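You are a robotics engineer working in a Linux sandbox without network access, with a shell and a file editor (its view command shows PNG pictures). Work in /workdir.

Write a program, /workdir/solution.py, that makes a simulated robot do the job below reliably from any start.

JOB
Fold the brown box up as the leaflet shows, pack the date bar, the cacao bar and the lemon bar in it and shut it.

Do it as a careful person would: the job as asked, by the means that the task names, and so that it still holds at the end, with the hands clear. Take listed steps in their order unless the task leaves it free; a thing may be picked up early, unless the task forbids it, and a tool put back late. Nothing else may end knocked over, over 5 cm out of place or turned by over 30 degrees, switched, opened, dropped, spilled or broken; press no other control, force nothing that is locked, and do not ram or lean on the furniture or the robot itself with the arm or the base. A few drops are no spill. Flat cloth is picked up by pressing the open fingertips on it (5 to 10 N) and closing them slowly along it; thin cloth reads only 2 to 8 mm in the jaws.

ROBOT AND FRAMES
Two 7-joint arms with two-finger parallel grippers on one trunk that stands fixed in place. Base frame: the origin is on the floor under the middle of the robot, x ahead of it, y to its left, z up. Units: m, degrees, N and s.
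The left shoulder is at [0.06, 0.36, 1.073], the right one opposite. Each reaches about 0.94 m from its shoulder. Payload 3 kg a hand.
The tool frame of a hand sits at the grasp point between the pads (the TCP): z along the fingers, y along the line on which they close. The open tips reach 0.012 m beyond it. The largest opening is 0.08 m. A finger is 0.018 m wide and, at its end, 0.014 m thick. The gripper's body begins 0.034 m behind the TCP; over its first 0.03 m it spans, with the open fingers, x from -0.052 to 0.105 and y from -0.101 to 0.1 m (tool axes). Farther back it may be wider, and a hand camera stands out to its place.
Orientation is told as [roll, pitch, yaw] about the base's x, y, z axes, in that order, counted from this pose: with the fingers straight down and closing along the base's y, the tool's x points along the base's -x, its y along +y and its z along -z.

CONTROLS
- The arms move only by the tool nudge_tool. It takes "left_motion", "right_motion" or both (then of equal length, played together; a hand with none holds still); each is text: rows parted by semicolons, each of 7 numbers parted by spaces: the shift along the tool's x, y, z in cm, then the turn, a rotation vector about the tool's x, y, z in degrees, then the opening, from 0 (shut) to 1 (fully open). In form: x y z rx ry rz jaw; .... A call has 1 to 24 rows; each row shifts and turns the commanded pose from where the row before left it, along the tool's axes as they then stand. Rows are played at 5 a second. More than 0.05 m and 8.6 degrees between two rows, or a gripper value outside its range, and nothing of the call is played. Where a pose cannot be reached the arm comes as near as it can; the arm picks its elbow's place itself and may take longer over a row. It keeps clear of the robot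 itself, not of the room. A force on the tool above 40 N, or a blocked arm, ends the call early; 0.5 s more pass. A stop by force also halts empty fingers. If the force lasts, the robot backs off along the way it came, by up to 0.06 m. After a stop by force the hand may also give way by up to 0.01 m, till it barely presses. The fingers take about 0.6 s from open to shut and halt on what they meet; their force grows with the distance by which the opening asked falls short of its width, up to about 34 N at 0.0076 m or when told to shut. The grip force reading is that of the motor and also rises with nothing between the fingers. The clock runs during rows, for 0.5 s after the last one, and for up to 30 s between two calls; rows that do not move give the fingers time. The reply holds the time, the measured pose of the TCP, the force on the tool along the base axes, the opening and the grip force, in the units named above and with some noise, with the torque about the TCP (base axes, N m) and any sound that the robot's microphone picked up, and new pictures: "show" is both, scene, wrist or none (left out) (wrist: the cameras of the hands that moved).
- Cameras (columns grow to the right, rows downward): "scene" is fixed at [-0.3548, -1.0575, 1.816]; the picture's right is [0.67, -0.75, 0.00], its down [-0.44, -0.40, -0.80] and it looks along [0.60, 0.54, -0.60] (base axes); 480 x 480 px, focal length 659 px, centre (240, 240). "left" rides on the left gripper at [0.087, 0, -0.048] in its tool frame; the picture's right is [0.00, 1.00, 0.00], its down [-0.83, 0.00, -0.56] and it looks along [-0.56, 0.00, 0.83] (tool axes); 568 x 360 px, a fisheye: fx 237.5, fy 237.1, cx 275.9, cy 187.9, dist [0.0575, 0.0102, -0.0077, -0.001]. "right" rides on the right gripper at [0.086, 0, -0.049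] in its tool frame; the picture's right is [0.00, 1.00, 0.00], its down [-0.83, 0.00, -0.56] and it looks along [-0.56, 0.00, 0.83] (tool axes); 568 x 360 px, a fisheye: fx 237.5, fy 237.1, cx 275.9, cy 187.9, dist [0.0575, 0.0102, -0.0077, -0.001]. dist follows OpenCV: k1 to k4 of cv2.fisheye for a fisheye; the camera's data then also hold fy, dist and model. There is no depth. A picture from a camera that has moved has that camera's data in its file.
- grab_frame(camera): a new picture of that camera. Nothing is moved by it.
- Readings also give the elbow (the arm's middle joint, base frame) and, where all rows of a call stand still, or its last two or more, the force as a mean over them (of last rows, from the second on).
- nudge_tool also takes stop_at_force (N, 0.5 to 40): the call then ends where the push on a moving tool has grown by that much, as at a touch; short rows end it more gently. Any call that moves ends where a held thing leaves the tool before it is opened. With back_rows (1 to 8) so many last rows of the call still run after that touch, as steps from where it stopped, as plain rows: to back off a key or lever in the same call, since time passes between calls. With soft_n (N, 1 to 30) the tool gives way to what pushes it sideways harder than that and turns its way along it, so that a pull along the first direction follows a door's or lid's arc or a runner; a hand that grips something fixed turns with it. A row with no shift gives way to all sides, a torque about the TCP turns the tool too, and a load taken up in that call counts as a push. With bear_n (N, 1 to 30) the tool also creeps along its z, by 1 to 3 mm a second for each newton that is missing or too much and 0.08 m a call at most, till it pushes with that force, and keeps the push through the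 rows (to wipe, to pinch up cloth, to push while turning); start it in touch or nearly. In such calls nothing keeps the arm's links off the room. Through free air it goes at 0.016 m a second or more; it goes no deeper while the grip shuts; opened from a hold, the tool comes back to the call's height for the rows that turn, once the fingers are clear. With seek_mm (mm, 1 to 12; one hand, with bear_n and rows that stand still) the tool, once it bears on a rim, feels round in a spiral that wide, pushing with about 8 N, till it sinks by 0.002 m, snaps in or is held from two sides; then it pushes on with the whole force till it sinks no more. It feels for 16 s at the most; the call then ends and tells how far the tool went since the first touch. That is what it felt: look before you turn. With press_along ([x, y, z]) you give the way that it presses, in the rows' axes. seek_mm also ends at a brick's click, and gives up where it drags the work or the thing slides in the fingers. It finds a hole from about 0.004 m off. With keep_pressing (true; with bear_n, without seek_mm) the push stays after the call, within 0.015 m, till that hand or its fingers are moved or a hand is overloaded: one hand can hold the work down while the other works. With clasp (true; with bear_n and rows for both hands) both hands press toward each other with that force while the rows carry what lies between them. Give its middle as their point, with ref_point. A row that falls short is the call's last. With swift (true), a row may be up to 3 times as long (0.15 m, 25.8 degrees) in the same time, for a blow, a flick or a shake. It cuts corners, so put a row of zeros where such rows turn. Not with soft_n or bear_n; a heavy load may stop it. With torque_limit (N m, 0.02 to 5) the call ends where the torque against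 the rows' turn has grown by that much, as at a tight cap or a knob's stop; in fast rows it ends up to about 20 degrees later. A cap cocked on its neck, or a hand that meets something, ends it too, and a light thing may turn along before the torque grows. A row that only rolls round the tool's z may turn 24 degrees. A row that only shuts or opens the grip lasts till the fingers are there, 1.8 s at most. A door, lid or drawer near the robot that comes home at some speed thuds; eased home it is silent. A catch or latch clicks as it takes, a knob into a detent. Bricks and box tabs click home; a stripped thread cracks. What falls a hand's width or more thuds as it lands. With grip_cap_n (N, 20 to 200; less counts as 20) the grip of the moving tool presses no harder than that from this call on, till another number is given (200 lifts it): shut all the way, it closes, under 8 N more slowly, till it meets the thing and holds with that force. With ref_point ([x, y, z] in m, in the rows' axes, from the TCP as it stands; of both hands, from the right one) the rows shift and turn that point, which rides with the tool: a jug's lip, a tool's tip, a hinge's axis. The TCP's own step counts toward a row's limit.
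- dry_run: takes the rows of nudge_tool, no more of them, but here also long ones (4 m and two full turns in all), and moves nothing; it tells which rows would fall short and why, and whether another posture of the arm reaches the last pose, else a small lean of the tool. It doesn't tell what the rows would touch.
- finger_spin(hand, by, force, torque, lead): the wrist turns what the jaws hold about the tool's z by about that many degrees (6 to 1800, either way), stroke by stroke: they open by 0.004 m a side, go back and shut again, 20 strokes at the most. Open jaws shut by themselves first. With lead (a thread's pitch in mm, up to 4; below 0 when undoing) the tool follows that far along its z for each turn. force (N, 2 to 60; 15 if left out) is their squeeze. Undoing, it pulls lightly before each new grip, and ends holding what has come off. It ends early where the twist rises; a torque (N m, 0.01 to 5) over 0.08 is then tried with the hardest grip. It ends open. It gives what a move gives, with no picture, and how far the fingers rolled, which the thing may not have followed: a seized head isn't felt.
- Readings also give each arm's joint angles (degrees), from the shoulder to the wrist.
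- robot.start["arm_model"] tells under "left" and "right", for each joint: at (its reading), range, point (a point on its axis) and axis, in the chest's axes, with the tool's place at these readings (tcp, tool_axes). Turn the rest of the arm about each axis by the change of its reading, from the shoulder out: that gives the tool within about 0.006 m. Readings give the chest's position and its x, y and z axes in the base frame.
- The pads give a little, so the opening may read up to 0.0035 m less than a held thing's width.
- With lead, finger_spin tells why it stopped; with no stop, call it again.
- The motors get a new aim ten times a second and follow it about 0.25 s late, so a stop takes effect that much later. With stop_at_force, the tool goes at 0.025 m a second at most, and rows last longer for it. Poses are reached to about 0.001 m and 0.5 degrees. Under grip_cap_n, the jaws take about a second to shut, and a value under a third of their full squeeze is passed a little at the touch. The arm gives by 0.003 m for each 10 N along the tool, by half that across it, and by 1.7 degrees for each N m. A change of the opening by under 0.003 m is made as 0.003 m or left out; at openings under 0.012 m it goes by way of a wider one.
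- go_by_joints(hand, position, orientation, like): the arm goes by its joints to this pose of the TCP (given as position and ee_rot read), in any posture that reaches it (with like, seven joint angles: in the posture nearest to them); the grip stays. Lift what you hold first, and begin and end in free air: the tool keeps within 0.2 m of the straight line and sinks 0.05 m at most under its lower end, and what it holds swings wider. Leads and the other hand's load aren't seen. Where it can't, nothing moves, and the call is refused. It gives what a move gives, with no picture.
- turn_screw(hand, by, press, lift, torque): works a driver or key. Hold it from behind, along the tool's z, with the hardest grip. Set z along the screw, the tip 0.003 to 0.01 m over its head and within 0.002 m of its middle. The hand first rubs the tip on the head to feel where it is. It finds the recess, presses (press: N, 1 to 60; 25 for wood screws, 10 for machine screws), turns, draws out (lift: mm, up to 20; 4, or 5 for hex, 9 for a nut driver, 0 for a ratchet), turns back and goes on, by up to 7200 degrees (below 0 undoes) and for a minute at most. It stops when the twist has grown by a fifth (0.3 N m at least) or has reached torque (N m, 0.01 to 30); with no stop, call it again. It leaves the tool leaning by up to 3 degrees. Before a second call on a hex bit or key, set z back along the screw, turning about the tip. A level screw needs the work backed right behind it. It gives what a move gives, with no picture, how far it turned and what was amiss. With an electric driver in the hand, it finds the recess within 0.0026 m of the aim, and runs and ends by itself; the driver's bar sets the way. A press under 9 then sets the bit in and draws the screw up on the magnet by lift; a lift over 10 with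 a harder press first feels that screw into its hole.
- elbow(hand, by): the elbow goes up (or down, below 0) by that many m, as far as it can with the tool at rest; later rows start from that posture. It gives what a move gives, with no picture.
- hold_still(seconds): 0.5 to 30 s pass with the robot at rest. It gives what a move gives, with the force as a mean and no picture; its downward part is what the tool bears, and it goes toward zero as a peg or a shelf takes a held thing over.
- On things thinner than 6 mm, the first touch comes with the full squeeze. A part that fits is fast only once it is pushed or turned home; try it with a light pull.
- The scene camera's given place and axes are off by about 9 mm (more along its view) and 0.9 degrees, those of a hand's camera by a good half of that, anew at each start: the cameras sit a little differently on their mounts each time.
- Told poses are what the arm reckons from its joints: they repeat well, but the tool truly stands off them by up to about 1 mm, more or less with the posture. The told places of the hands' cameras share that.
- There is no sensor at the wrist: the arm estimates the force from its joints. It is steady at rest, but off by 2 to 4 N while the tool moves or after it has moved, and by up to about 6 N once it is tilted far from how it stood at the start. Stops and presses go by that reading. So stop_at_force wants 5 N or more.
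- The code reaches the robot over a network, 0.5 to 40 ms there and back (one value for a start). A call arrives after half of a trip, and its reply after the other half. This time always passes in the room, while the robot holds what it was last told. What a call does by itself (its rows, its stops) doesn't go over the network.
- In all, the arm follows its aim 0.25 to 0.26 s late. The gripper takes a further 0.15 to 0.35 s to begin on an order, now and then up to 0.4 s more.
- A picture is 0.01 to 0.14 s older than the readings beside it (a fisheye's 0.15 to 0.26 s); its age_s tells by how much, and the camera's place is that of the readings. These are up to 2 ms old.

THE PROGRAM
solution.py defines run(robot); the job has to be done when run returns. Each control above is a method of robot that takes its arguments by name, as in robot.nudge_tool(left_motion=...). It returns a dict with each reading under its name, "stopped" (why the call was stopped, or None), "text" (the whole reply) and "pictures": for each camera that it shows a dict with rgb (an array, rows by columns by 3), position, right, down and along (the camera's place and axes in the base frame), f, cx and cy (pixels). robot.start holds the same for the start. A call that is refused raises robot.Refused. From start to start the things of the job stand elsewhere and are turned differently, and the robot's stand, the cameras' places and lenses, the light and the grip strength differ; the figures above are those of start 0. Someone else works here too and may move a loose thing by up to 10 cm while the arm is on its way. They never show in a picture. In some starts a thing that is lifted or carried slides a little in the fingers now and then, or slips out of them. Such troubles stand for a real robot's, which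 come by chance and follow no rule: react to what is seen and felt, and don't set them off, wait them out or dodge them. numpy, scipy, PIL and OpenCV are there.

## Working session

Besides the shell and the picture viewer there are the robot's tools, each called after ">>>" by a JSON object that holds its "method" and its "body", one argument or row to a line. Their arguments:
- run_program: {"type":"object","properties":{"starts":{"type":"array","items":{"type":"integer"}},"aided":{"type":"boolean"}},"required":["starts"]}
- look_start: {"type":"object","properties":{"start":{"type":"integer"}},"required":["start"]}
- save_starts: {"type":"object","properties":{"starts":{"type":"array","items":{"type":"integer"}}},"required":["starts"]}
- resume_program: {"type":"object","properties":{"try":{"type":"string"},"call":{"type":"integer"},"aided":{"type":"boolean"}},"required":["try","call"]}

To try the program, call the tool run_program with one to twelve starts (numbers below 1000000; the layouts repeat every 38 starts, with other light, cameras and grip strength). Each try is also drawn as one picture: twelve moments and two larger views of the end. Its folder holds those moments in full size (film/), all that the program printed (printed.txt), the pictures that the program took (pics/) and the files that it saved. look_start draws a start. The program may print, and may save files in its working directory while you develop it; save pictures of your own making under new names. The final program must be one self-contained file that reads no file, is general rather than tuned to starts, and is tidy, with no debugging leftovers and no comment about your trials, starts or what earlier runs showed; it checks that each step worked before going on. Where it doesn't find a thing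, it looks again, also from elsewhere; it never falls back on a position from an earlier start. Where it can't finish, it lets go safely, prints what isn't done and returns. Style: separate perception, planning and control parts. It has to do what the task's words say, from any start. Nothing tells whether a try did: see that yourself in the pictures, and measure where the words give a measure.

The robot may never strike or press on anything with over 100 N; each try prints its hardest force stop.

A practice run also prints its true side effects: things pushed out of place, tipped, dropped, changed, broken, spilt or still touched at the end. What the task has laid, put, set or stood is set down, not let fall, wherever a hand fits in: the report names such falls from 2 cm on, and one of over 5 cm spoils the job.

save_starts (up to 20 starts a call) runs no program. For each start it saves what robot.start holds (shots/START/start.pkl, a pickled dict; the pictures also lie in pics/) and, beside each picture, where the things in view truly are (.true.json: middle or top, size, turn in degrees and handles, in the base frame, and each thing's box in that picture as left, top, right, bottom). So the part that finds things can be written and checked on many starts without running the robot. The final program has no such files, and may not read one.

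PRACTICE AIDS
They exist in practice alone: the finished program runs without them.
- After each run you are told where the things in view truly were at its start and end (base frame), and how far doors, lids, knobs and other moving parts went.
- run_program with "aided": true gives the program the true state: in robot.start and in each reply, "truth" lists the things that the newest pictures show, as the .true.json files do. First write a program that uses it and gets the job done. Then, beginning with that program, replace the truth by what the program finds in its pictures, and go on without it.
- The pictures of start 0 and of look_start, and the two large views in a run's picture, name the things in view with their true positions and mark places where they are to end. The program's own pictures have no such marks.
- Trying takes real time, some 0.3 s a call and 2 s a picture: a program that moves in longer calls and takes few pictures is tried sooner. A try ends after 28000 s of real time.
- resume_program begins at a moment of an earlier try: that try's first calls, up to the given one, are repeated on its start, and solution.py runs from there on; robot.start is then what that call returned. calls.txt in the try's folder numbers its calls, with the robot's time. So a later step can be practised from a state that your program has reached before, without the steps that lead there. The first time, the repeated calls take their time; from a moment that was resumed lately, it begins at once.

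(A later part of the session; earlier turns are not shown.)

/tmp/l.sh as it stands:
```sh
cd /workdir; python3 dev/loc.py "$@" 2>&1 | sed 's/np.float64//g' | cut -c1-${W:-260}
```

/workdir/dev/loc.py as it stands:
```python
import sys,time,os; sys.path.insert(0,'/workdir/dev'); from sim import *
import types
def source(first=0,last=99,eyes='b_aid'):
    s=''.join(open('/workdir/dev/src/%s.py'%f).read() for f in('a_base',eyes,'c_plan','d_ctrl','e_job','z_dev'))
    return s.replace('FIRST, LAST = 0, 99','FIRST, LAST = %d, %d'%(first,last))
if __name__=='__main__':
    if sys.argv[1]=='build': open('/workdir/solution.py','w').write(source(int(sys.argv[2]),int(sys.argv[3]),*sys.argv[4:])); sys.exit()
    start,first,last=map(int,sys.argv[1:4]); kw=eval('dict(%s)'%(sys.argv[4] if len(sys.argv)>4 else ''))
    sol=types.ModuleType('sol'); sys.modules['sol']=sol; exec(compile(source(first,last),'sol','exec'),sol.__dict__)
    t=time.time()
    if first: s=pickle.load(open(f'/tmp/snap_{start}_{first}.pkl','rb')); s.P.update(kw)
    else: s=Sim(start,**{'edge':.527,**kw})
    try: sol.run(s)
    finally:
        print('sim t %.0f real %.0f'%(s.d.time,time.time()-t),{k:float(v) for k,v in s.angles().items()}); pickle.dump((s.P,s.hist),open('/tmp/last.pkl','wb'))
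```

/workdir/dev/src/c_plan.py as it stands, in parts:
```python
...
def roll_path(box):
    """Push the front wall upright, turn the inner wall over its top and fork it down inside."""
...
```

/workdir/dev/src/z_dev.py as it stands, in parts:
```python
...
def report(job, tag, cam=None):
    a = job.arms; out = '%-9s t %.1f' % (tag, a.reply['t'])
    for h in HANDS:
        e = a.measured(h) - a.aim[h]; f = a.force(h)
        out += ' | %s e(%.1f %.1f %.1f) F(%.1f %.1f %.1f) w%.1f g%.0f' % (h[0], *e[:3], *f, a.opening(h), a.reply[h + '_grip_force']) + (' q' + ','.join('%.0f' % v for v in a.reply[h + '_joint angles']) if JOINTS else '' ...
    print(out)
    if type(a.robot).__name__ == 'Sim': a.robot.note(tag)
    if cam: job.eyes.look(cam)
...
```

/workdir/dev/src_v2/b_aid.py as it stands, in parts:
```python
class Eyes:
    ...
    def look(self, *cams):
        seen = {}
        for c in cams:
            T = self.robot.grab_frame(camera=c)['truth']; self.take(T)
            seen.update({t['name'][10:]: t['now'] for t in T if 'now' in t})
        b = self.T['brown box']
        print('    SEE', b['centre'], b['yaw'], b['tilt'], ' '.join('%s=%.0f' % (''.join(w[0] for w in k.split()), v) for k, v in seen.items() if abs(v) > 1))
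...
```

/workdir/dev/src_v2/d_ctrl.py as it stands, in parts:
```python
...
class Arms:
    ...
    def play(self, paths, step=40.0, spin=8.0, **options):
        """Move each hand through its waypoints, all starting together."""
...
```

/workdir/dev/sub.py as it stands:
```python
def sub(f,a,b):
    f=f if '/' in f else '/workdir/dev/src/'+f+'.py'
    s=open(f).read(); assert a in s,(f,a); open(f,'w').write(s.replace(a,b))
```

```bash
cd /workdir; cat dev/src/d_ctrl.py dev/src/e_job.py dev/src/z_dev.py
```

```text
# ------------------------------------------------------------------- control
class Arms:
    """Plays waypoints and keeps track of the commanded poses."""

    def __init__(self, robot):
        self.robot = robot
        self.reply = robot.start
        self.aim = {hand: self.measured(hand) for hand in HANDS}

    def measured(self, hand):
        axes = Rotation.from_euler("xyz", self.reply[hand + "_ee_rot"], degrees=True).as_matrix()
        swing = np.cross([0, 0, 1], axes[:, 2])
        swing *= np.degrees(np.arccos(min(1.0, axes[2, 2]))) / max(np.linalg.norm(swing), 1e-9)
        twist = turn(-swing) @ axes
        yaw = wrap(np.degrees(np.arctan2(twist[1, 0], twist[0, 0])), YAW_MIDDLE[hand])
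        position = np.array(self.reply[hand + "_position"]) * 1000 - [0, 0, TABLE_Z]
        return np.array([*position, yaw, *swing[:2], min(80.0, self.opening(hand))])

    def opening(self, hand):
        return self.reply[hand + "_opening"] * 1000

    def force(self, hand):
        return np.array(self.reply[hand + "_contact_force"])

    def settle(self, hands):
        """In free air, count on from where the hands truly are."""
        for hand in hands:
            self.aim[hand] = with_jaw(self.measured(hand), self.aim[hand][6])

    def play(self, paths, step=40.0, spin=8.0, **options):
        """Move each hand through its waypoints, all starting together."""
        rows = {hand: self.subdivide(self.aim[hand], path, step, spin) for hand, path in paths.items()}
        count = max(len(r) for r in rows.values())
        for first in range(0, count, 24):
            motions = {}
            for hand, ways in rows.items():
                chunk = [ways[min(i, len(ways) - 1)] for i in range(first, min(first + 24, count))]
                motions[hand + "_motion"] = ";".join(map(self.row, [self.aim[hand]] + chunk, chunk))
                self.aim[hand] = chunk[-1]
            self.reply = self.robot.nudge_tool(**motions, **options)
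            debug_reply(self)
            text = self.reply["text"]
            for hand in rows:
                if "commanded pose is now" in text or hand + " hand out of reach" in text:
                    self.aim[hand] = with_jaw(self.measured(hand), self.aim[hand][6])
            if self.reply["stopped"]:
                return False
        return True

    @staticmethod
    def subdivide(start, path, step, spin):
        ways = []
        for goal in path:
            change = goal - start
            angle = np.hypot(change[3], np.hypot(*change[4:6])) * 1.05
            n = int(np.ceil(max(np.linalg.norm(change[:3]) / step, angle / spin, 1e-3)))
            ways += [with_jaw(start + change * (i + 1) / n, goal[6]) for i in range(n)]
            start = goal
        return ways

    @staticmethod
    def row(start, goal):
        axes = attitude(start)
        spin = Rotation.from_matrix(axes.T @ attitude(goal)).as_rotvec(degrees=True)
        return " ".join("%.4f" % v for v in (*(axes.T @ (goal - start)[:3] / 10), *spin, goal[6] / 80))


# ----------------------------------------------------------------------- job
CLEAR = 90.0


class Job:
    def __init__(self, robot):
        self.arms = Arms(robot)
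        self.eyes = Eyes(robot)
        self.lane = -200.0

    def travel(self, goals, height=CLEAR):
        """Go up, across and down to each hand's goal."""
        arms = self.arms
        paths = {}
        for hand, goal in goals.items():
            start = arms.aim[hand]
            paths[hand] = [raised(start, height - start[2])] if start[2] < height - 5 else []
            paths[hand].append(raised(goal, max(0, height - goal[2])))
        arms.play(paths)
        arms.settle(goals)
        if any(np.abs(goal - arms.aim[hand]).max() > 0.5 for hand, goal in goals.items()):
            arms.play({hand: [goal] for hand, goal in goals.items()}, 25)

    @staticmethod
    def ease_down(hold):
        return [raised(hold, z) for z in np.arange(PRESS + 3, -1, -3)]

    def aside(self, hand):
        side = 1 if hand == "left" else -1
        return waypoint(hand, ROOM, (520, self.lane + side * 300, 200), 90 * side, jaw=self.arms.aim[hand][6])

    def fold(self, worker, path, hold):
        arms, holder = self.arms, other(worker)
        enter, lift, over, leave = path
        self.travel({worker: raised(enter[0], 10), holder: raised(hold, PRESS + 12)})
        arms.play({worker: enter, holder: self.ease_down(hold)}, 7); report(self, "entered")
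        arms.play({worker: lift}, 10); report(self, "lifted")
        arms.play({worker: over}, 12); report(self, "over", worker)
        arms.play({worker: leave}, 25)

    def carry(self, at, facing, route):
        """Take the box by a standing wall and slide it along the route."""
        arms, box = self.arms, self.eyes.box
        grip = waypoint("right", box, (*at, 20), facing, jaw=56)
        total = route[-1].yaw - box.yaw
        grip[3] = wrap(grip[3] + total / 2, YAW_MIDDLE["right"], 180) - total / 2
        self.travel({"right": grip, "left": self.aside("left")})
        arms.play({"right": [with_jaw(grip, 0)] * 3}); report(self, "gripped")
        path = slide_path(with_jaw(grip, 0), box, route)
        arms.play({"right": path}); report(self, "carried")
        free = with_jaw(path[-1], 50)
        arms.play({"right": [free] * 3 + [raised(free, 150)]})
        self.eyes.look("right")

    def s0_drag(self):
        arms, eyes = self.arms, self.eyes
        box = eyes.box
        self.near = 1 if box.axes[0, 0] < 0 else -1
        self.along = np.interp(wrap(box.yaw, 0, 180), [-30, 0, 20], [10, -35, -48])
        limit = min(eyes.bar(n).world([(x, y) for x in (-17, 17) for y in (-48, 48)])[:, 1].min() for n in BAR_NAMES) - 10
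        y = min(self.lane, limit - (182 if self.near > 0 else 290))
        x = eyes.edge - 36 - (box.axes[:2, :2] @ [self.near * 119, self.near * self.along])[0]
        route = [Place(box.xy[0], min(y, box.xy[1]), box.yaw), Place(x, y, box.yaw)]
        press = waypoint("right", ROOM, (*box.world((0, 30)), CARD - 6), 180, jaw=80)
        self.travel({"right": raised(press, 18), "left": self.aside("left")})
        arms.play({"right": [press]}, 4); report(self, "pressed")
        path = slide_path(press, box, route)
        arms.play({"right": path}, 8); report(self, "dragged")
        arms.play({"right": [raised(path[-1], 15), raised(path[-1], 170)]})
        eyes.look("right")

    def s1_side(self):
        box, n = self.eyes.box, self.near
        outward = 90 - 90 * n
        path = fold_path("left", box, (n * SIDE_X, n * self.along), outward, SIDE_L, 139, 28)
        self.fold("left", path, hold_down("right", box, (-n * 40, n * 55), outward + 115, 15))
        self.eyes.look("right")
        box = self.eyes.box
        x, yaw = min(self.eyes.edge + 10, 535), wrap(270, box.yaw)
        self.carry((n * SIDE_X, 20), 90, [Place(x, box.xy[1], (box.yaw + yaw) / 2), Place(x, self.lane, yaw)])

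    def s2_side(self):
        box, n = self.eyes.box, -self.near
        worker = "right" if n > 0 else "left"
        path = fold_path(worker, box, (n * SIDE_X, -46), 90 - 90 * n, SIDE_L, 139, 26)
        self.fold(worker, path, hold_down(other(worker), box, (-n * 40, 35), 90 + 90 * n, 6))
        self.eyes.look("right")

    def s3_ears(self):
        arms = self.arms
        for side, end in ((1, -1), (-1, 1), (1, 1), (-1, -1)):
            box = self.eyes.box
            worker = "right" if side > 0 else "left"
            holder = other(worker)
            enter, sweep, pinch, leave = ear_path(worker, box, side, end)
            over, grip = side_grip(holder, box, -side, -end, up=65), side_grip(holder, box, -side, -end)
            self.travel({worker: enter[0], holder: over})
            arms.play({worker: enter[1:], holder: [grip] * 2 + [with_jaw(grip, 0)] * 4}, 20); report(self, "gripped")
            arms.play({worker: sweep}, 10); report(self, "swept", "left")
            arms.play({worker: pinch}); report(self, "pinched", "left")
            arms.play({worker: leave}, 15)
            if (side, end) != (-1, -1):
                arms.play({holder: [grip] * 3 + [over]}, 25); report(self, "left", "left")

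    def s4_front(self):
        arms, box = self.arms, self.eyes.box
        enter, lift, over, leave = fold_path("left", box, (-10, -WALL_Y), -90, WALL_L + TOP_L + INNER_L, 86, 30, -20)
        self.travel({"left": raised(enter[0], 10)})
        arms.play({"left": enter, "right": [raised(arms.aim["right"], -2)]}, 7); report(self, "entered", "left")
        arms.play({"left": lift}, 10); report(self, "lifted", "left")
        arms.play({"left": over}, 12); report(self, "over", "left")
        arms.play({"left": leave}, 25)
        self.eyes.look("right")

    def s5_roll(self):
        arms, box = self.arms, self.eyes.box
        goal = Place(self.eyes.edge + 100, self.lane + 10, wrap(165, box.yaw))
        arms.play({"left": [raised(arms.aim["left"], 40), self.aside("left")]})
        arms.play({"right": [side_grip("right", box, 1, 1, 0, 0, 19)]}, 3, 4)
        path = slide_path(arms.aim["right"], box, [goal])
        arms.play({"right": path + [raised(path[-1], -2)]}); report(self, "carried", "right")
        enter, lift, over, down, pinch = roll_path(goal)
        self.travel({"left": enter})
        arms.play({"left": lift}, 12); report(self, "lifted", "left")
        for w in over[:-1]: arms.play({"left": [w]}, 10); report(self, "over", "left")
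        arms.play({"right": [side_grip("right", goal, 1, 1, 0, 30)] * 3 + [side_grip("right", goal, 1, 1, 0, 30, 70)]}, 25); report(self, "freed", "left")
        grip = side_grip("right", goal, -1, 1, 22, 56)
        over_b = side_grip("right", goal, -1, 1, 22, 56, 65)
        behind = np.r_[goal.axes @ [0, 45, 10], np.zeros(4)]
        arms.play({"right": [arms.aim["right"] + behind, over_b + behind, over_b]})
        arms.play({"right": [grip] + [with_jaw(grip, 0)] * 4}, 20); report(self, "second", "left")
        arms.play({"right": [side_grip("right", goal, -1, 1, 0, 0, 18)]}, 3, 4); report(self, "upright", "left")
        arms.play({"left": over[-1:]}, 5); report(self, "over", "left")
        arms.play({"right": [side_grip("right", goal, -1, 1, 0, 30)] * 3 + [side_grip("right", goal, -1, 1, 0, 30, 70)]}, 25); report(self, "freed", "left")
        arms.play({"right": [self.aside("right")]}, 30)
        for w in down: arms.play({"left": [w]}, 5); report(self, "down", "left")
        arms.play({"left": pinch}, 5); report(self, "pinched", "left")
        free = with_jaw(pinch[-1], 40)
        arms.play({"left": [free] * 3 + [raised(free, 100)]}, 20)
        self.eyes.look("left")

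    def s6_turn(self):
        box = self.eyes.box
        self.carry((-SIDE_X, 0), 90, [Place(self.eyes.edge + 180, self.lane, wrap(90, box.yaw))])

    def s7_flap(self):
        box = self.eyes.box
        path = fold_path("left", box, (30, FLAP_Y), 90, FLAP_L, 180, 24, -14)
        self.fold("left", path, hold_down("right", box, (-30, 153), 270, 12, -18))
        self.eyes.look("right")

    def s8_wings(self):
        for side, worker in ((1, "left"), (-1, "right")):
            box = self.eyes.box
            path = fold_path(worker, box, (side * WING_X, 214), 90 - 90 * side, WING_L, 180, 25)
            self.fold(worker, path, hold_down(other(worker), box, (-side * 50, 160), 90 + 90 * side, 14))
            self.eyes.look("right")

    def s9_back(self):
        arms, eyes = self.arms, self.eyes
        limit = min(eyes.bar(n).world([(x, y) for x in (-17, 17) for y in (-48, 48)])[:, 1].min() for n in BAR_NAMES)
        self.carry((-SIDE_X, -25), 90, [Place(eyes.edge + 78, min(-145, limit - 115), wrap(163, eyes.box.yaw))])
        box = eyes.box
        enter, lift, leave = back_path(box, 45, -1.5)
        self.fold("right", (enter, lift[:6], lift[6:], leave), hold_down("left", box, (20, -35), 270, 0))
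        eyes.look("right")

    def s10_pack(self):
        arms, eyes = self.arms, self.eyes
        arms.play({"right": [self.aside("right")]})
        for count, name in enumerate(BAR_NAMES):
            bar, box = eyes.bar(name), eyes.box
            facing = wrap(bar.yaw + 90, 110, 180) - bar.yaw
            pick = waypoint("left", bar, (0, 0, 5), facing, jaw=56)
            self.travel({"left": raised(pick, 40)})
            arms.play({"left": [pick] * 2 + [with_jaw(pick, 0)] * 4}, 20); report(self, "picked")

            def at(x, jaw, lift=0.0):
                return waypoint("left", box, (x, 2, CARD + 5.5 + lift), 270, jaw=jaw)

            x = (28, -28, 0)[count]
            self.travel({"left": at(x, 0, 50)})
            arms.play({"left": [at(x, 0, 20), at(x, 0, 1.5)]}, 10)
            if count == 1:
                arms.play({"left": [at(1, 0, 1.5), at(x, 0, 1.5)]}, 8)
            arms.play({"left": [at(x, 0)] + [at(x, 40)] * 4 + [at(x, 40, 25), at(x, 40, 50)]}, 15); report(self, "placed")
            if count == 1:
                arms.play({"left": [at(13, 0, 50)] * 3 + [at(13, 0), at(-19, 0), at(-12, 0), at(-12, 0, 50)]}, 8)
            eyes.look("left")
            print([eyes.box.local(eyes.bar(n).xy).round(1).tolist() + [round(wrap(eyes.bar(n).yaw - eyes.box.yaw, 0, 180), 1)] for n in BAR_NAMES])

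    def s11_shut(self):
        arms, box = self.arms, self.eyes.box
        enter, lift, _ = back_path(box, 0, 18)
        hold = on_front(box)
        self.travel({"left": raised(hold, PRESS + 12), "right": enter[0]}, 130)
        arms.play({"left": self.ease_down(hold), "right": enter[1:]}, 10); report(self, "entered", "right")
        arms.play({"right": lift + [on_lid(box, a) for a in (75, 60)]}, 12); report(self, "lifted", "right")
        arms.play({"left": [raised(hold, 10), at_flap(box, -88, 69)]}, 10)
        arms.play({"right": [on_lid(box, a, 1) for a in (45, 33, 22)]}, 8); report(self, "lowered", "right")
        arms.play({"left": [at_flap(box, -57, 69)]}, 6); report(self, "tucked", "right")
        arms.play({"right": [on_lid(box, a, 1) for a in (19, 16, 13, 10)], "left": [at_flap(box, y, z) for y, z in ((-57, 66), (-58, 62), (-59, 58), (-61, 57))]}); report(self, "in", "right")
        arms.play({"left": [at_flap(box, -75, 60), at_flap(box, -120, 80)]}, 15); report(self, "away", "right")
        for a, push in ((5, 1), (2, 2), (0, 3), (0, 6)):
            arms.play({"right": [on_lid(box, a, push)]}, 3); report(self, "pressed", "right")
        arms.play({"right": [raised(arms.aim["right"], 15), raised(arms.aim["right"], 120)]}, 8); report(self, "done", "right")


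FIRST, LAST = 0, 99
JOINTS = False
def debug_reply(arms):
    for ln in arms.reply['text'].split('\n'):
        if not ln.startswith(('stops so far','t:','left_','right_','chest','left joints','right joints')): print('  >',ln[:300])
    if type(arms.robot).__name__ == 'Sim' and arms.reply['stopped'] and not arms.robot.P.get('goon'): raise SystemExit
def report(job, tag, cam=None):
    a = job.arms; out = '%-9s t %.1f' % (tag, a.reply['t'])
    for h in HANDS:
        e = a.measured(h) - a.aim[h]; f = a.force(h)
        out += ' | %s e(%.1f %.1f %.1f) F(%.1f %.1f %.1f) w%.1f g%.0f' % (h[0], *e[:3], *f, a.opening(h), a.reply[h + '_grip_force']) + (' q' + ','.join('%.0f' % v for v in a.reply[h + '_joint angles']) if JOINTS else '')
    print(out)
    if type(a.robot).__name__ == 'Sim': a.robot.note(tag)
    if cam: job.eyes.look(cam)
def run(robot):
    job = Job(robot)
    local = type(robot).__name__ == 'Sim'
    if local and robot.saved: job.arms.aim, vars_ = robot.saved; job.__dict__.update(vars_)
    for k, name in sorted((int(n[1:].split('_')[0]), n) for n in dir(job) if n[0] == 's' and n[1].isdigit()):
        if FIRST <= k <= LAST:
            print('==', name)
            if local: robot.stage(k, name, (job.arms.aim, {a: b for a, b in job.__dict__.items() if a not in ('arms', 'eyes')}))
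            getattr(job, name)()
    if local: robot.stage(LAST + 1, 'end', (job.arms.aim, {a: b for a, b in job.__dict__.items() if a not in ('arms', 'eyes')}))
```

```bash
cd /workdir; ls runs; cat runs/017_start1/printed.txt | cut -c1-230 | sed -n 1,200p; cat runs/017_start1/calls.txt | cut -c1-100 | sed -n 60,140p
```

```text
003_start26
004_start26
005_start26
006_start1
007_start1
008_start1
009_start1
010_start1
011_start1
012_start1
012_start19
012_start9
013_start1
013_start19
013_start9
014_start1
014_start37
015_start1
015_start3
016_start1
016_start11
017_start1
017_start9
== s0_drag
pressed   t 5.6 | l e(0.0 -0.1 0.7) F(-0.9 1.3 -0.4) w80.0 g0 | r e(0.6 0.5 6.2) F(-4.3 -2.1 14.6) w80.0 g0
dragged   t 8.5 | l e(0.3 -0.1 0.5) F(-0.3 1.4 0.7) w80.0 g0 | r e(2.9 0.1 6.0) F(4.4 -1.5 11.2) w80.0 g0
    SEE [0.619, -0.184, 0.741] 176.0 0 
== s1_side
entered   t 17.2 | l e(-0.8 1.0 -0.1) F(-0.5 0.4 -1.5) w0.0 g34 | r e(1.4 -0.5 9.0) F(-7.6 -2.5 21.1) w0.0 g32
lifted    t 18.9 | l e(-1.6 1.7 -1.1) F(-4.7 4.8 -4.1) w0.0 g34 | r e(3.9 -0.7 9.0) F(0.4 -2.1 18.9) w0.0 g32
over      t 20.5 | l e(-2.5 -0.1 1.7) F(-7.8 2.7 0.5) w0.0 g34 | r e(4.4 -0.6 9.0) F(1.5 -2.0 18.1) w0.0 g32
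    SEE [0.624, -0.183, 0.741] 175.0 0 rs=136 rfe=-3 lbe=2 rbe=-3
    SEE [0.624, -0.183, 0.741] 175.0 0 rs=68 lbe=2 rfe=-1 rbe=-1
gripped   t 28.0 | l e(0.5 0.2 -0.2) F(-1.6 0.2 0.2) w0.0 g34 | r e(0.3 0.4 0.8) F(0.2 -1.2 3.9) w2.7 g44
carried   t 31.3 | l e(0.5 0.3 -0.1) F(-0.9 0.1 -0.1) w0.0 g35 | r e(-0.1 1.1 0.8) F(-2.5 -1.5 5.1) w2.5 g44
    SEE [0.535, -0.199, 0.742] -90.0 0 rs=68 rbe=-1 rfe=-1
== s2_side
entered   t 40.9 | l e(-0.3 0.7 0.3) F(-0.1 3.2 -1.6) w0.0 g34 | r e(1.0 0.8 8.7) F(-5.2 -1.9 21.0) w0.0 g30
lifted    t 42.6 | l e(-0.8 2.3 0.4) F(-0.9 7.3 -2.2) w0.0 g34 | r e(1.9 -0.2 8.7) F(-3.2 -4.3 19.8) w0.0 g31
over      t 44.1 | l e(0.2 4.2 1.4) F(-1.5 11.2 2.4) w0.0 g34 | r e(2.2 -0.7 8.7) F(-3.0 -4.9 20.5) w0.0 g31
    SEE [0.536, -0.201, 0.741] -89.0 0 ls=136 lfe=-3 rs=68 rbe=-1 lbe=-3
    SEE [0.536, -0.201, 0.741] -89.0 0 rs=68 ls=68 rbe=-1
== s3_ears
gripped   t 52.9 | l e(-0.4 0.4 0.2) F(0.5 0.8 -1.2) w2.7 g44 | r e(0.2 0.0 1.0) F(-0.1 0.3 1.5) w44.5 g0
swept     t 56.0 | l e(-0.2 0.2 0.4) F(0.4 1.6 -0.6) w2.7 g44 | r e(0.4 0.1 0.9) F(-2.1 -0.9 1.5) w44.5 g0
    SEE [0.539, -0.202, 0.742] -86.0 0 rfe=136 ls=72 rs=69 rbe=-1
pinched   t 57.9 | l e(0.4 0.5 0.3) F(3.0 2.2 -0.9) w2.5 g44 | r e(-0.2 -0.3 1.1) F(-3.4 -0.9 2.3) w6.3 g44
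    SEE [0.539, -0.201, 0.742] -87.0 0 rfe=172 ls=72 rs=77 rbe=-1
left      t 63.0 | l e(-0.4 0.2 -0.5) F(-0.4 0.2 -1.5) w49.6 g0 | r e(0.5 -0.8 0.8) F(-0.7 -1.8 -0.5) w44.3 g0
    SEE [0.539, -0.202, 0.742] -87.0 0 rfe=92 ls=68 rs=66
gripped   t 68.5 | l e(0.0 -0.0 -0.2) F(-0.4 1.1 -0.4) w43.5 g0 | r e(-0.6 0.3 0.2) F(-1.1 -1.3 0.6) w2.5 g44
swept     t 71.6 | l e(0.1 0.8 -0.7) F(1.7 0.4 -0.1) w43.5 g0 | r e(-0.8 0.4 0.2) F(-0.2 -0.3 0.6) w2.7 g44
    SEE [0.536, -0.2, 0.742] -85.0 1 lbe=137 rfe=92 rs=72 ls=69 rbe=-1
pinched   t 73.4 | l e(0.5 0.6 -0.4) F(2.5 0.1 -0.6) w6.1 g44 | r e(-0.9 0.2 0.1) F(-1.9 -1.2 -0.4) w2.5 g44
    SEE [0.537, -0.201, 0.742] -85.0 1 lbe=172 rfe=92 rs=72 ls=77 rbe=-1
left      t 78.8 | l e(-0.7 -0.2 0.3) F(0.6 2.1 -0.9) w44.1 g0 | r e(-0.3 0.0 0.3) F(-0.3 -1.1 1.6) w50.0 g0
    SEE [0.537, -0.201, 0.742] -85.0 1 lbe=92 rfe=92 rs=68 ls=67
gripped   t 84.1 | l e(-0.3 0.3 -0.3) F(0.1 1.4 -0.8) w2.7 g44 | r e(0.1 0.0 -0.6) F(-1.2 -0.7 -0.1) w43.9 g0
swept     t 87.2 | l e(-0.3 0.2 -0.2) F(0.0 1.1 -1.0) w2.5 g44 | r e(0.3 -0.3 -0.3) F(1.7 -1.9 0.6) w43.9 g0
    SEE [0.535, -0.202, 0.742] -87.0 1 rbe=138 ls=72 rs=68 lbe=92 rfe=92
pinched   t 89.2 | l e(-0.5 0.2 -0.1) F(-0.6 0.3 0.7) w2.7 g44 | r e(0.8 0.1 -0.2) F(2.7 -0.6 4.6) w6.3 g44
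    SEE [0.535, -0.202, 0.742] -86.0 1 rbe=172 ls=72 rs=76 lbe=92 rfe=92
left      t 94.4 | l e(-0.9 0.1 -0.3) F(-0.8 1.1 -1.3) w49.8 g0 | r e(0.3 0.2 -0.3) F(-0.2 -0.8 1.4) w44.3 g0
    SEE [0.535, -0.202, 0.742] -86.0 1 rbe=93 ls=68 rs=66 lbe=92
gripped   t 100.1 | l e(0.1 -0.3 -0.4) F(-0.3 1.6 1.2) w43.9 g0 | r e(-0.1 -0.5 -0.8) F(0.8 -3.5 1.7) w2.5 g44
swept     t 103.3 | l e(-0.2 -0.0 0.1) F(-1.3 1.1 0.5) w43.9 g0 | r e(-0.1 -0.4 -0.8) F(1.0 -1.6 1.1) w2.5 g44
    SEE [0.538, -0.201, 0.742] -88.0 0 lfe=138 rbe=93 rs=72 ls=68 rfe=92 lbe=92
pinched   t 105.1 | l e(-1.3 -0.5 0.1) F(-2.4 1.4 2.7) w6.1 g44 | r e(0.7 -0.7 -0.2) F(2.7 -2.5 1.2) w2.7 g45
    SEE [0.538, -0.202, 0.742] -88.0 0 lfe=172 rbe=93 rs=72 ls=76 rfe=92 lbe=92
== s4_front
entered   t 113.4 | l e(0.1 -0.1 -0.4) F(-3.0 2.7 -1.1) w0.0 g34 | r e(0.7 -0.8 0.8) F(-0.2 -3.0 5.5) w2.5 g44
    SEE [0.539, -0.202, 0.741] -88.0 0 rbe=93 rs=72 rfe=92 lfe=92 lbe=92
lifted    t 116.1 | l e(0.2 -0.1 -0.8) F(-1.5 1.5 -3.0) w0.0 g34 | r e(0.7 -0.5 0.7) F(0.2 -2.5 6.7) w2.7 g44
    SEE [0.539, -0.201, 0.744] -89.0 2 iw=7 rbe=93 wt=8 rs=74 fw=54 rfe=92 lfe=92 lbe=92 ls=66
over      t 117.5 | l e(-0.4 -0.2 -0.5) F(-2.8 0.6 -2.0) w0.0 g34 | r e(0.6 -0.5 0.7) F(0.5 -2.5 6.5) w2.5 g44
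    SEE [0.539, -0.201, 0.743] -89.0 1 iw=5 rbe=93 wt=6 rs=73 fw=82 rfe=92 lfe=92 ls=66 lbe=92
    SEE [0.538, -0.201, 0.741] -88.0 0 rbe=93 rs=72 iw=1 wt=1 rfe=92 fw=38 lfe=92 lbe=92
== s5_roll
carried   t 128.0 | l e(-0.3 0.0 1.3) F(-0.8 0.7 0.0) w0.0 g34 | r e(0.8 0.3 1.9) F(-1.5 -0.3 9.1) w2.7 g44
    SEE [0.628, -0.189, 0.741] 165.0 0 rbe=93 rs=90 rfe=92 lbe=92 fw=38 wt=1 ls=66 lfe=92
lifted    t 136.2 | l e(-0.7 -0.2 -0.3) F(2.0 2.4 -0.2) w31.0 g0 | r e(1.2 0.1 1.8) F(-0.9 0.1 8.2) w2.5 g44
    SEE [0.629, -0.19, 0.741] 164.0 0 rbe=93 iw=3 wt=4 rs=90 fw=88 lfe=92 rfe=92 ls=66 lbe=92
over      t 137.1 | l e(0.3 0.7 -0.1) F(2.6 5.5 -0.3) w30.6 g0 | r e(0.9 -0.8 1.7) F(-1.7 -2.1 9.1) w2.5 g44
    SEE [0.629, -0.192, 0.742] 164.0 0 iw=10 rbe=93 wt=13 rs=90 fw=91 lfe=95 rfe=96 ls=66 lbe=92
over      t 138.1 | l e(1.2 2.1 -0.3) F(4.3 7.7 0.7) w30.6 g0 | r e(0.8 -1.2 1.6) F(-2.2 -2.7 9.4) w2.7 g44
    SEE [0.629, -0.193, 0.742] 163.0 0 wt=25 iw=12 rbe=93 rs=90 fw=92 lfe=101 rfe=114 ls=66 lbe=92
over      t 139.0 | l e(1.3 1.6 1.2) F(4.3 7.1 2.9) w30.6 g0 | r e(1.0 -1.5 1.6) F(-2.0 -3.5 9.1) w2.7 g44
    SEE [0.629, -0.194, 0.741] 163.0 0 wt=44 iw=12 rbe=93 fw=92 rs=90 lfe=110 rfe=117 ls=67 lbe=92
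over      t 140.0 | l e(1.4 1.2 4.5) F(1.4 8.9 7.3) w30.8 g0 | r e(1.0 -1.6 1.6) F(-1.3 -3.3 8.7) w2.7 g44
    SEE [0.63, -0.194, 0.741] 163.0 0 wt=66 iw=10 rbe=93 fw=92 rs=90 lfe=127 rfe=119 ls=75 lbe=92
freed     t 141.5 | l e(0.0 -1.6 4.4) F(1.5 3.7 5.4) w31.2 g0 | r e(-0.1 -0.4 -0.3) F(0.6 -0.1 -0.1) w29.6 g0
    SEE [0.628, -0.197, 0.741] 163.0 0 wt=67 iw=10 fw=92 lfe=126 rbe=93 rs=90 rfe=112 ls=75 lbe=92
second    t 146.8 | l e(-0.6 -2.5 5.8) F(-1.0 1.3 9.8) w31.5 g2 | r e(1.2 -0.7 -0.4) F(4.5 -1.0 2.6) w2.7 g44
    SEE [0.628, -0.201, 0.741] 165.0 0 wt=65 iw=8 ls=70 fw=90 lbe=92 lfe=123 rfe=105 rs=81 rbe=93
upright   t 148.5 | l e(-1.4 -3.0 4.3) F(-0.8 1.0 6.7) w31.5 g2 | r e(1.9 -0.9 1.4) F(2.9 -1.7 3.6) w2.5 g44
    SEE [0.627, -0.201, 0.741] 165.0 0 wt=68 iw=8 fw=91 ls=90 lbe=92 lfe=94 rfe=107 rs=82 rbe=93
over      t 149.3 | l e(-1.1 -2.7 4.2) F(-1.2 -0.4 7.2) w31.5 g2 | r e(1.8 -0.8 1.4) F(3.4 -0.7 3.5) w2.5 g44
    SEE [0.627, -0.201, 0.741] 165.0 0 wt=83 iw=9 fw=86 ls=90 lbe=92 lfe=92 rfe=106 rs=86 rbe=93
freed     t 150.8 | l e(-1.1 -2.4 3.6) F(-0.3 -0.1 5.7) w31.4 g2 | r e(0.2 -0.8 -0.2) F(-0.1 -1.9 -0.6) w29.5 g0
    SEE [0.626, -0.2, 0.741] 164.0 0 wt=85 iw=9 fw=85 lfe=92 ls=87 lbe=92 rfe=106 rs=87 rbe=93
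down      t 154.7 | l e(-0.6 -3.1 6.6) F(-2.8 2.3 11.5) w31.4 g1 | r e(-0.8 1.2 1.8) F(0.4 -0.6 0.5) w29.5 g0
    SEE [0.627, -0.2, 0.741] 164.0 0 wt=91 iw=9 fw=88 lfe=95 rfe=109 ls=90 rs=92 lbe=92 rbe=93
down      t 155.6 | l e(0.7 -3.0 14.8) F(-5.0 7.9 21.9) w31.0 g0 | r e(-1.0 1.4 1.9) F(0.0 -0.3 0.1) w29.5 g0
    SEE [0.628, -0.201, 0.741] 164.0 0 wt=91 iw=10 fw=88 lfe=95 rfe=109 ls=90 rs=92 lbe=92 rbe=93
  > stopped in row 2 (left hand): the force on the tool passed its limit at 40 N (the readings are from after the stop); the commanded pose is now the measured one
down      t 156.8 | l e(0.0 0.0 0.0) F(0.6 1.3 5.0) w31.2 g1 | r e(-0.4 1.1 1.7) F(1.1 -0.2 0.8) w29.5 g0
    SEE [0.629, -0.203, 0.741] 164.0 0 wt=86 iw=7 fw=91 lfe=97 rfe=109 ls=89 rs=90 lbe=92 rbe=93
  > stopped in row 8 (left hand): the force on the tool passed its limit at 40 N (the readings are from after the stop); the commanded pose is now the measured one
pinched   t 158.9 | l e(0.0 0.0 0.0) F(0.3 1.3 7.7) w0.0 g0 | r e(-0.2 1.6 1.7) F(0.3 0.5 0.1) w29.5 g0
    SEE [0.628, -0.208, 0.741] 164.0 0 wt=85 iw=6 fw=86 lfe=94 rfe=105 ls=87 rs=87 lbe=92 rbe=92
  > stopped in row 4 (left hand): the force on the tool passed its limit at 44 N (the readings are from after the stop); the commanded pose is now the measured one
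    SEE [0.626, -0.221, 0.741] 163.0 0 wt=87 fw=81 iw=7 lfe=89 rfe=99 ls=88 rs=86 lbe=92 rbe=92
== s6_turn
gripped   t 167.4 | l e(-0.4 0.5 0.5) F(0.2 0.4 -0.2) w40.3 g0 | r e(-0.0 0.2 0.5) F(-0.1 -1.4 2.3) w2.7 g44
carried   t 169.9 | l e(-0.4 0.5 0.5) F(-0.1 0.7 -0.1) w40.3 g0 | r e(-0.5 0.7 0.7) F(0.3 -0.4 4.6) w2.7 g44
    SEE [0.696, -0.199, 0.742] 90.0 0 ls=68 lfe=89 iw=2 lbe=92 wt=53 fw=52 rfe=92 rbe=92 rs=68
== s7_flap
entered   t 181.2 | l e(-0.8 0.3 0.2) F(-0.3 2.2 -0.8) w0.0 g32 | r e(0.2 0.3 6.3) F(-6.4 -2.4 21.4) w0.0 g30
lifted    t 182.9 | l e(-0.9 0.6 -0.7) F(-2.7 4.0 -6.6) w0.0 g32 | r e(1.1 0.2 6.3) F(-4.0 -2.0 20.6) w0.0 g30
over      t 185.1 | l e(-2.8 -1.2 4.4) F(-8.3 1.5 5.6) w0.0 g32 | r e(2.7 0.2 6.4) F(-0.4 -1.6 16.2) w0.0 g30
    SEE [0.699, -0.204, 0.742] 88.0 1 lf=172 l=-2 lbe=92 rbe=92 ls=68 rs=68 lfe=89 rfe=92
    SEE [0.699, -0.204, 0.742] 88.0 0 lf=88 lbe=92 rbe=92 ls=68 rs=68 lfe=89 rfe=92
== s8_wings
entered   t 193.8 | l e(0.0 0.2 0.1) F(0.0 2.1 -0.8) w0.0 g32 | r e(1.7 0.8 8.9) F(-4.6 1.6 22.8) w0.0 g31
lifted    t 195.5 | l e(-1.0 1.8 -0.3) F(0.2 6.0 -3.0) w0.0 g32 | r e(2.7 -1.1 9.4) F(-3.4 -2.4 22.5) w0.0 g30
over      t 197.7 | l e(1.3 3.9 6.0) F(-3.6 16.5 12.1) w0.0 g32 | r e(2.7 -1.3 9.5) F(-1.2 -2.6 21.7) w0.0 g30
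    SEE [0.699, -0.205, 0.742] 88.0 0 rlw=172 l=-6 llw=2 lf=88 bw=3 lbe=94 rbe=92 ls=70 rs=68 lfe=89 fw=52
    SEE [0.699, -0.206, 0.742] 88.0 0 llw=2 rlw=89 lbe=94 lf=88 rbe=92 ls=70 rs=68 lfe=89 fw=52
entered   t 204.7 | l e(1.5 -1.7 9.6) F(-3.4 2.9 16.9) w0.0 g32 | r e(-0.8 0.5 -0.2) F(0.4 -1.3 1.2) w0.0 g30
lifted    t 206.4 | l e(3.1 0.2 9.6) F(-1.0 4.5 17.8) w0.0 g32 | r e(-0.2 -1.7 -0.3) F(-1.4 -5.3 -0.6) w0.0 g30
over      t 208.6 | l e(2.9 0.1 10.0) F(-0.1 3.0 16.6) w0.0 g32 | r e(0.1 -6.1 4.2) F(-4.0 -15.5 13.0) w0.0 g31
    SEE [0.699, -0.205, 0.742] 87.0 0 llw=172 rlw=89 l=-8 lf=88 bw=4 rbe=94 lbe=92 rs=71 ls=68 rfe=92 fw=52
    SEE [0.7, -0.205, 0.741] 87.0 0 rlw=89 llw=89 rbe=94 lf=88 lbe=92 rs=71 ls=68 rfe=92 fw=52
== s9_back
gripped   t 216.7 | l e(0.3 0.6 0.0) F(-1.3 -0.5 -0.6) w0.0 g32 | r e(0.1 -0.2 0.1) F(-1.2 -2.1 3.7) w2.5 g44
carried   t 219.4 | l e(0.3 0.6 -0.1) F(-1.3 -0.5 -0.6) w0.0 g33 | r e(-1.1 0.1 -0.3) F(-0.9 -0.3 3.0) w2.5 g44
    SEE [0.604, -0.146, 0.741] 163.0 0 lfe=89 iw=1 ls=68 lbe=92 wt=53 fw=52 rfe=91 rbe=93 rs=68 llw=89
entered   t 231.4 | l e(0.7 -1.6 9.4) F(-4.2 3.8 15.7) w0.0 g32 | r e(-0.2 1.1 0.0) F(0.5 -1.6 -0.2) w0.0 g32
lifted    t 236.3 | l e(1.0 -1.9 9.4) F(-3.8 3.5 15.9) w0.0 g32 | r e(0.4 0.4 -0.3) F(-1.1 -2.3 1.3) w0.0 g32
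over      t 238.8 | l e(1.0 -2.0 9.4) F(-3.5 3.0 15.6) w0.0 g32 | r e(-0.2 0.5 0.2) F(-1.8 -0.6 0.0) w0.0 g33
    SEE [0.606, -0.147, 0.741] 163.0 0 lf=88 fw=52 rlw=89 rs=68 l=10 wt=53 iw=1 lfe=89 bw=83 rbe=93 ls=68
    SEE [0.606, -0.147, 0.741] 164.0 0 fw=52 rs=68 wt=53 iw=1 lfe=89 lf=88 rbe=93 ls=68 bw=32 rlw=88
== s10_pack
  > stopped in row 4 (left hand): the force on the tool passed its limit at 40 N (the readings are from after the stop); the commanded pose is now the measured one
picked    t 249.3 | l e(0.0 0.0 0.0) F(-0.9 1.1 3.6) w12.2 g3 | r e(0.7 0.3 -1.2) F(0.9 -0.2 0.7) w0.0 g33
placed    t 257.2 | l e(-0.5 0.1 0.4) F(-0.3 2.1 -1.2) w39.9 g0 | r e(0.6 -0.1 -1.1) F(-2.7 0.0 0.8) w0.0 g32
    SEE [0.504, -0.114, 0.725] 88.0 32 wt=17 fw=-3 lfe=89 rfe=91 ls=68 rs=68 lbe=92 rbe=92 bw=27 l=-1
[[321.0, -108.9, 46.0], [249.5, -181.4, 88.0], [265.5, -294.9, -1.0]]
picked    t 263.5 | l e(-0.3 -0.1 1.3) F(-1.4 1.1 6.0) w23.6 g38 | r e(0.6 -0.1 -1.1) F(-2.1 -0.7 0.2) w0.0 g33
  > heard: thud, thud
  > heard: thud
placed    t 273.9 | l e(-0.1 0.5 0.0) F(0.4 0.9 -2.1) w39.5 g0 | r e(0.7 0.1 -1.1) F(0.1 -0.9 0.5) w0.0 g33
    SEE [0.316, 0.089, 0.081] 91.0 172 
[[107.6, -311.9, 44.0], [-258.0, -227.5, -21.0], [43.4, -492.8, -4.0]]
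picked    t 290.2 | l e(-0.2 -1.1 -0.2) F(0.3 0.4 0.0) w26.8 g44 | r e(0.7 0.1 -1.1) F(-0.5 -2.1 2.1) w0.0 g32
  > heard: thud
placed    t 301.4 | l e(0.4 -0.3 0.5) F(0.4 0.6 -2.5) w39.7 g0 | r e(0.9 0.1 -1.2) F(-1.9 1.2 1.2) w0.0 g32
    SEE [0.321, 0.089, 0.054] 91.0 178 
[[107.7, -306.9, 44.0], [-257.9, -222.5, -21.0], [0.0, 1.0, 0.0]]
== s11_shut
  > right hand out of reach, approached as far as the arm can: row 8 (row 8: joint 2, 4 at its end (1 is at the shoulder); short by 0.029 m and 4.0 degrees)
  > right hand out of reach, approached as far as the arm can: row 1 (row 1: joint 2, 4 at its end (1 is at the shoulder); short by 0.022 m and 3.0 degrees)
  > right hand out of reach, approached as far as the arm can: row 1 (row 1: joint 2, 4 at its end (1 is at the shoulder); short by 0.007 m and 1.0 degrees)
Traceback (most recent call last):
  File "solution.py", line 540, in run
    getattr(job, name)()
    ~~~~~~~~~~~~~~~~~~^^
  File "solution.py", line 506, in s11_shut
    arms.play({"left": self.ease_down(hold), "right": enter[1:]}, 10); report(self, "entered", "right")
    ~~~~~~~~~^^^^^^^^^^^^^^^^^^^^^^^^^^^^^^^^^^^^^^^^^^^^^^^^^^^^^^^^
  File "solution.py", line 282, in play
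    self.reply = self.robot.nudge_tool(**motions, **options)
                 ~~~~~~~~~~~~~~~~~~~~~^^^^^^^^^^^^^^^^^^^^^^
Refused: row 1 steps farther than a row can; nothing moved
60 97.0 s nudge_tool
61 100.1 s nudge_tool
62 103.3 s nudge_tool
63 103.4 s grab_frame
64 105.1 s nudge_tool
65 105.1 s grab_frame
66 108.1 s nudge_tool
67 109.7 s nudge_tool
68 110.9 s nudge_tool
69 113.4 s nudge_tool
70 113.4 s grab_frame
71 116.1 s nudge_tool
72 116.2 s grab_frame
73 117.5 s nudge_tool
74 117.5 s grab_frame
75 119.2 s nudge_tool
76 119.2 s grab_frame
77 122.8 s nudge_tool
78 124.3 s nudge_tool
79 128.0 s nudge_tool
80 128.0 s grab_frame
81 131.0 s nudge_tool
82 132.8 s nudge_tool
83 136.2 s nudge_tool
84 136.2 s grab_frame
85 137.1 s nudge_tool
86 137.1 s grab_frame
87 138.1 s nudge_tool
88 138.1 s grab_frame
89 139.0 s nudge_tool
90 139.0 s grab_frame
91 140.0 s nudge_tool
92 140.0 s grab_frame
93 141.5 s nudge_tool
94 141.6 s grab_frame
95 143.9 s nudge_tool
96 146.8 s nudge_tool
97 146.8 s grab_frame
98 148.5 s nudge_tool
99 148.6 s grab_frame
100 149.3 s nudge_tool
101 149.3 s grab_frame
102 150.8 s nudge_tool
103 150.9 s grab_frame
104 153.8 s nudge_tool
105 154.7 s nudge_tool
106 154.7 s grab_frame
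107 155.6 s nudge_tool
108 155.6 s grab_frame
109 156.8 s nudge_tool
110 156.8 s grab_frame
111 158.9 s nudge_tool
112 158.9 s grab_frame
113 160.1 s nudge_tool
114 160.1 s grab_frame
115 163.6 s nudge_tool
116 165.5 s nudge_tool
117 167.4 s nudge_tool
118 169.9 s nudge_tool
119 172.4 s nudge_tool
120 172.4 s grab_frame
121 177.8 s nudge_tool
122 178.9 s nudge_tool
123 181.2 s nudge_tool
124 182.9 s nudge_tool
125 185.1 s nudge_tool
126 185.1 s grab_frame
127 186.6 s nudge_tool
128 186.6 s grab_frame
129 190.2 s nudge_tool
130 191.3 s nudge_tool
131 193.8 s nudge_tool
132 195.5 s nudge_tool
133 197.7 s nudge_tool
134 197.7 s grab_frame
135 199.2 s nudge_tool
136 199.2 s grab_frame
137 201.1 s nudge_tool
138 202.2 s nudge_tool
139 204.7 s nudge_tool
140 206.4 s nudge_tool
```

```bash
cd /workdir; cp -r dev/src dev/src_v3; python3 - <<'E'
import sys; sys.path.insert(0,'dev')
from sub import sub
for a,b in (('s11_shut','s12_shut'),('s10_pack','s11_pack'),('s9_back','s10_back'),('s8_wings','s9_wings'),('s7_flap','s8_flap'),('s6_turn','s7_turn'),('s5_roll','s5_carry')): sub('e_job',a,b)
sub('e_job','''report(self, "carried", "right")
        enter, lift, over, down, pinch = roll_path(goal)
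''','''report(self, "carried", "right")

    def s6_roll(self):
        arms = self.arms
        self.eyes.look("right")
        goal = self.eyes.box
        enter, lift, over, down, pinch = roll_path(goal)
''')
sub('e_job','''for w in over[:-1]: arms.play({"left": [w]}, 10); report(self, "over", "left")''','''for w in over: arms.play({"left": [w]}, 10); report(self, "over", "left")''')
sub('e_job','''        arms.play({"left": over[-1:]}, 5); report(self, "over", "left")
''','')
E
W=200 bash /tmp/l.sh 1 0 6 | sed -n '/s5_carry/,$p'
```

```text
== s5_carry
   -- hand gap (9,) arm gap (119, 102.1, (6, 5), '84,42,-27,118,11,-8,57', '-11,34,16,120,14,38,-191') touch {} maxF 4
carried   t 112.7 | l e(-0.1 -0.5 0.2) F(-0.4 -1.2 -0.1) w-1.6 g19 | r e(0.5 -0.8 2.9) F(0.2 -1.8 5.4) w3.0 g32
    SEE [(0.6276), (-0.1906), (0.7415)] 165.1 0.0 rs=90 ls=62 rfe=90 lfe=90 rbe=90 lbe=90 fw=36 wt=1 iw=1
== s6_roll
   -- hand gap (9,) arm gap (136, 104.3, (6, 0), '106,37,-39,128,17,-6,61', '-11,34,16,120,14,38,-191') touch {} maxF 5
    SEE [(0.6276), (-0.1906), (0.7415)] 165.1 0.0 rs=90 ls=62 rfe=90 lfe=90 rbe=90 lbe=90 fw=36 wt=1 iw=1
lifted    t 119.8 | l e(0.9 1.4 -0.2) F(1.8 3.0 -0.7) w30.9 g1 | r e(0.7 -0.7 2.9) F(0.5 -1.7 5.3) w3.0 g32
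    SEE [(0.6279), (-0.1911), (0.7415)] 164.8 0.0 rs=90 ls=62 rfe=90 lfe=90 rbe=90 lbe=90 fw=87 wt=3 iw=2
over      t 120.7 | l e(2.1 3.1 -0.0) F(2.5 6.0 1.0) w30.8 g2 | r e(0.5 -1.6 2.9) F(-0.2 -3.1 5.7) w3.0 g32
    SEE [(0.6278), (-0.1925), (0.7415)] 164.4 0.0 rs=90 ls=62 rfe=90 lfe=94 rbe=90 lbe=90 fw=90 wt=12 iw=6
over      t 121.6 | l e(2.3 3.5 -0.1) F(2.7 6.6 0.8) w30.7 g2 | r e(0.3 -2.2 2.9) F(-0.5 -4.2 5.3) w3.0 g32
    SEE [(0.6278), (-0.1934), (0.7417)] 164.2 0.1 rs=90 ls=62 rfe=90 lfe=101 rbe=90 lbe=90 fw=90 wt=32 iw=6
over      t 122.5 | l e(2.4 2.9 1.5) F(1.9 5.5 3.1) w30.8 g2 | r e(0.3 -2.1 2.8) F(-0.1 -4.0 5.5) w3.0 g32
    SEE [(0.6278), (-0.1934), (0.7415)] 164.2 0.0 rs=90 ls=62 rfe=90 lfe=112 rbe=90 lbe=90 fw=90 wt=51 iw=6
over      t 123.4 | l e(2.9 4.0 5.7) F(0.7 8.3 9.6) w30.8 g2 | r e(0.4 -2.3 2.8) F(-0.3 -4.2 5.6) w3.0 g32
    SEE [(0.6279), (-0.1937), (0.7415)] 164.1 0.0 rs=90 ls=66 rfe=90 lfe=129 rbe=90 lbe=90 fw=90 wt=68 iw=6
over      t 124.1 | l e(2.2 1.0 8.6) F(-0.3 3.5 12.7) w31.1 g0 | r e(0.4 -2.3 2.8) F(-0.1 -4.2 5.4) w3.0 g32
    SEE [(0.6279), (-0.1937), (0.7415)] 164.1 0.0 rs=90 ls=67 rfe=90 lfe=133 rbe=90 lbe=90 fw=90 wt=71 iw=6
freed     t 125.6 | l e(2.3 0.7 8.4) F(-0.1 3.2 12.2) w31.1 g1 | r e(-0.3 -0.1 -0.3) F(0.2 -0.1 -1.5) w30.0 g0
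    SEE [(0.6279), (-0.1938), (0.7415)] 164.2 0.0 rs=90 ls=68 rfe=90 lfe=134 rbe=90 lbe=90 fw=90 wt=72 iw=6
second    t 129.8 | l e(1.8 -0.7 8.0) F(-0.0 0.8 11.6) w31.2 g2 | r e(0.6 -0.0 -0.0) F(1.5 -0.2 -0.2) w3.5 g33
    SEE [(0.6273), (-0.1948), (0.7415)] 164.8 0.0 rs=88 ls=68 rfe=90 lfe=136 rbe=90 lbe=90 fw=90 wt=73 iw=6
upright   t 131.5 | l e(1.4 -1.3 5.6) F(0.7 -1.4 8.1) w31.2 g2 | r e(0.5 0.2 2.1) F(1.4 -0.8 3.0) w3.0 g32
    SEE [(0.6269), (-0.1951), (0.7415)] 165.1 0.0 rs=89 ls=90 rfe=90 lfe=90 rbe=90 lbe=90 fw=90 wt=79 iw=6
freed     t 133.0 | l e(1.3 -1.2 5.5) F(0.5 -1.6 7.8) w31.2 g2 | r e(-0.2 0.1 -0.4) F(0.3 -1.0 -0.9) w30.0 g0
    SEE [(0.6269), (-0.1951), (0.7415)] 165.1 0.0 rs=89 ls=89 rfe=90 lfe=90 rbe=90 lbe=90 fw=90 wt=79 iw=6
down      t 136.4 | l e(1.6 -0.2 6.6) F(0.2 1.9 10.1) w31.1 g1 | r e(0.1 0.0 -0.1) F(0.4 1.4 0.2) w30.0 g0
    SEE [(0.6269), (-0.1951), (0.7415)] 165.1 0.0 rs=89 ls=89 rfe=90 lfe=90 rbe=90 lbe=90 fw=90 wt=91 iw=7
down      t 137.3 | l e(1.9 -0.5 7.0) F(0.6 2.2 9.5) w31.0 g0 | r e(0.1 0.0 -0.1) F(-0.0 1.7 0.1) w30.0 g0
    SEE [(0.6269), (-0.1954), (0.7415)] 165.1 0.0 rs=90 ls=90 rfe=90 lfe=90 rbe=90 lbe=90 fw=90 wt=96 iw=24
down      t 138.2 | l e(1.5 -1.6 5.5) F(0.6 -0.7 7.5) w31.0 g0 | r e(0.1 0.0 -0.1) F(-0.1 1.6 0.4) w30.0 g0
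    SEE [(0.6269), (-0.1954), (0.7415)] 165.1 0.0 rs=90 ls=90 rfe=90 lfe=90 rbe=90 lbe=90 fw=88 wt=95 iw=41
  > sound: click
pinched   t 139.9 | l e(0.4 -2.0 3.8) F(-0.4 -3.3 4.6) w9.4 g34 | r e(0.1 0.0 -0.1) F(-0.0 1.4 0.4) w30.0 g0
    SEE [(0.6267), (-0.1927), (0.7415)] 165.1 0.0 rs=89 ls=89 rfe=90 lfe=90 rbe=90 lbe=89 fw=90 wt=90 iw=90
    SEE [(0.6267), (-0.1924), (0.7415)] 165.2 0.0 rs=89 ls=89 rfe=90 lfe=90 rbe=90 lbe=89 fw=90 wt=90 iw=90
   -- hand gap (17, 131.1, 'left_body', 'right_wrist') arm gap (62, 131.1, (5, 4), '37,60,-2,68,35,46,-2', '10,41,-2,106,26,29,-88') touch {} maxF 13
sim t 142 real 25 {'right side': 89.1, 'left side': 89.1, 'right front ear': 89.8, 'left front ear': 89.8, 'right back ear': 89.7, 'left back ear': 89.4, 'front wall': 89.6, 'wall top': 90.0, 'inner w
```

```bash
cd /workdir; python3 dev/loc.py build 6 6
```

```text
(no output)
```

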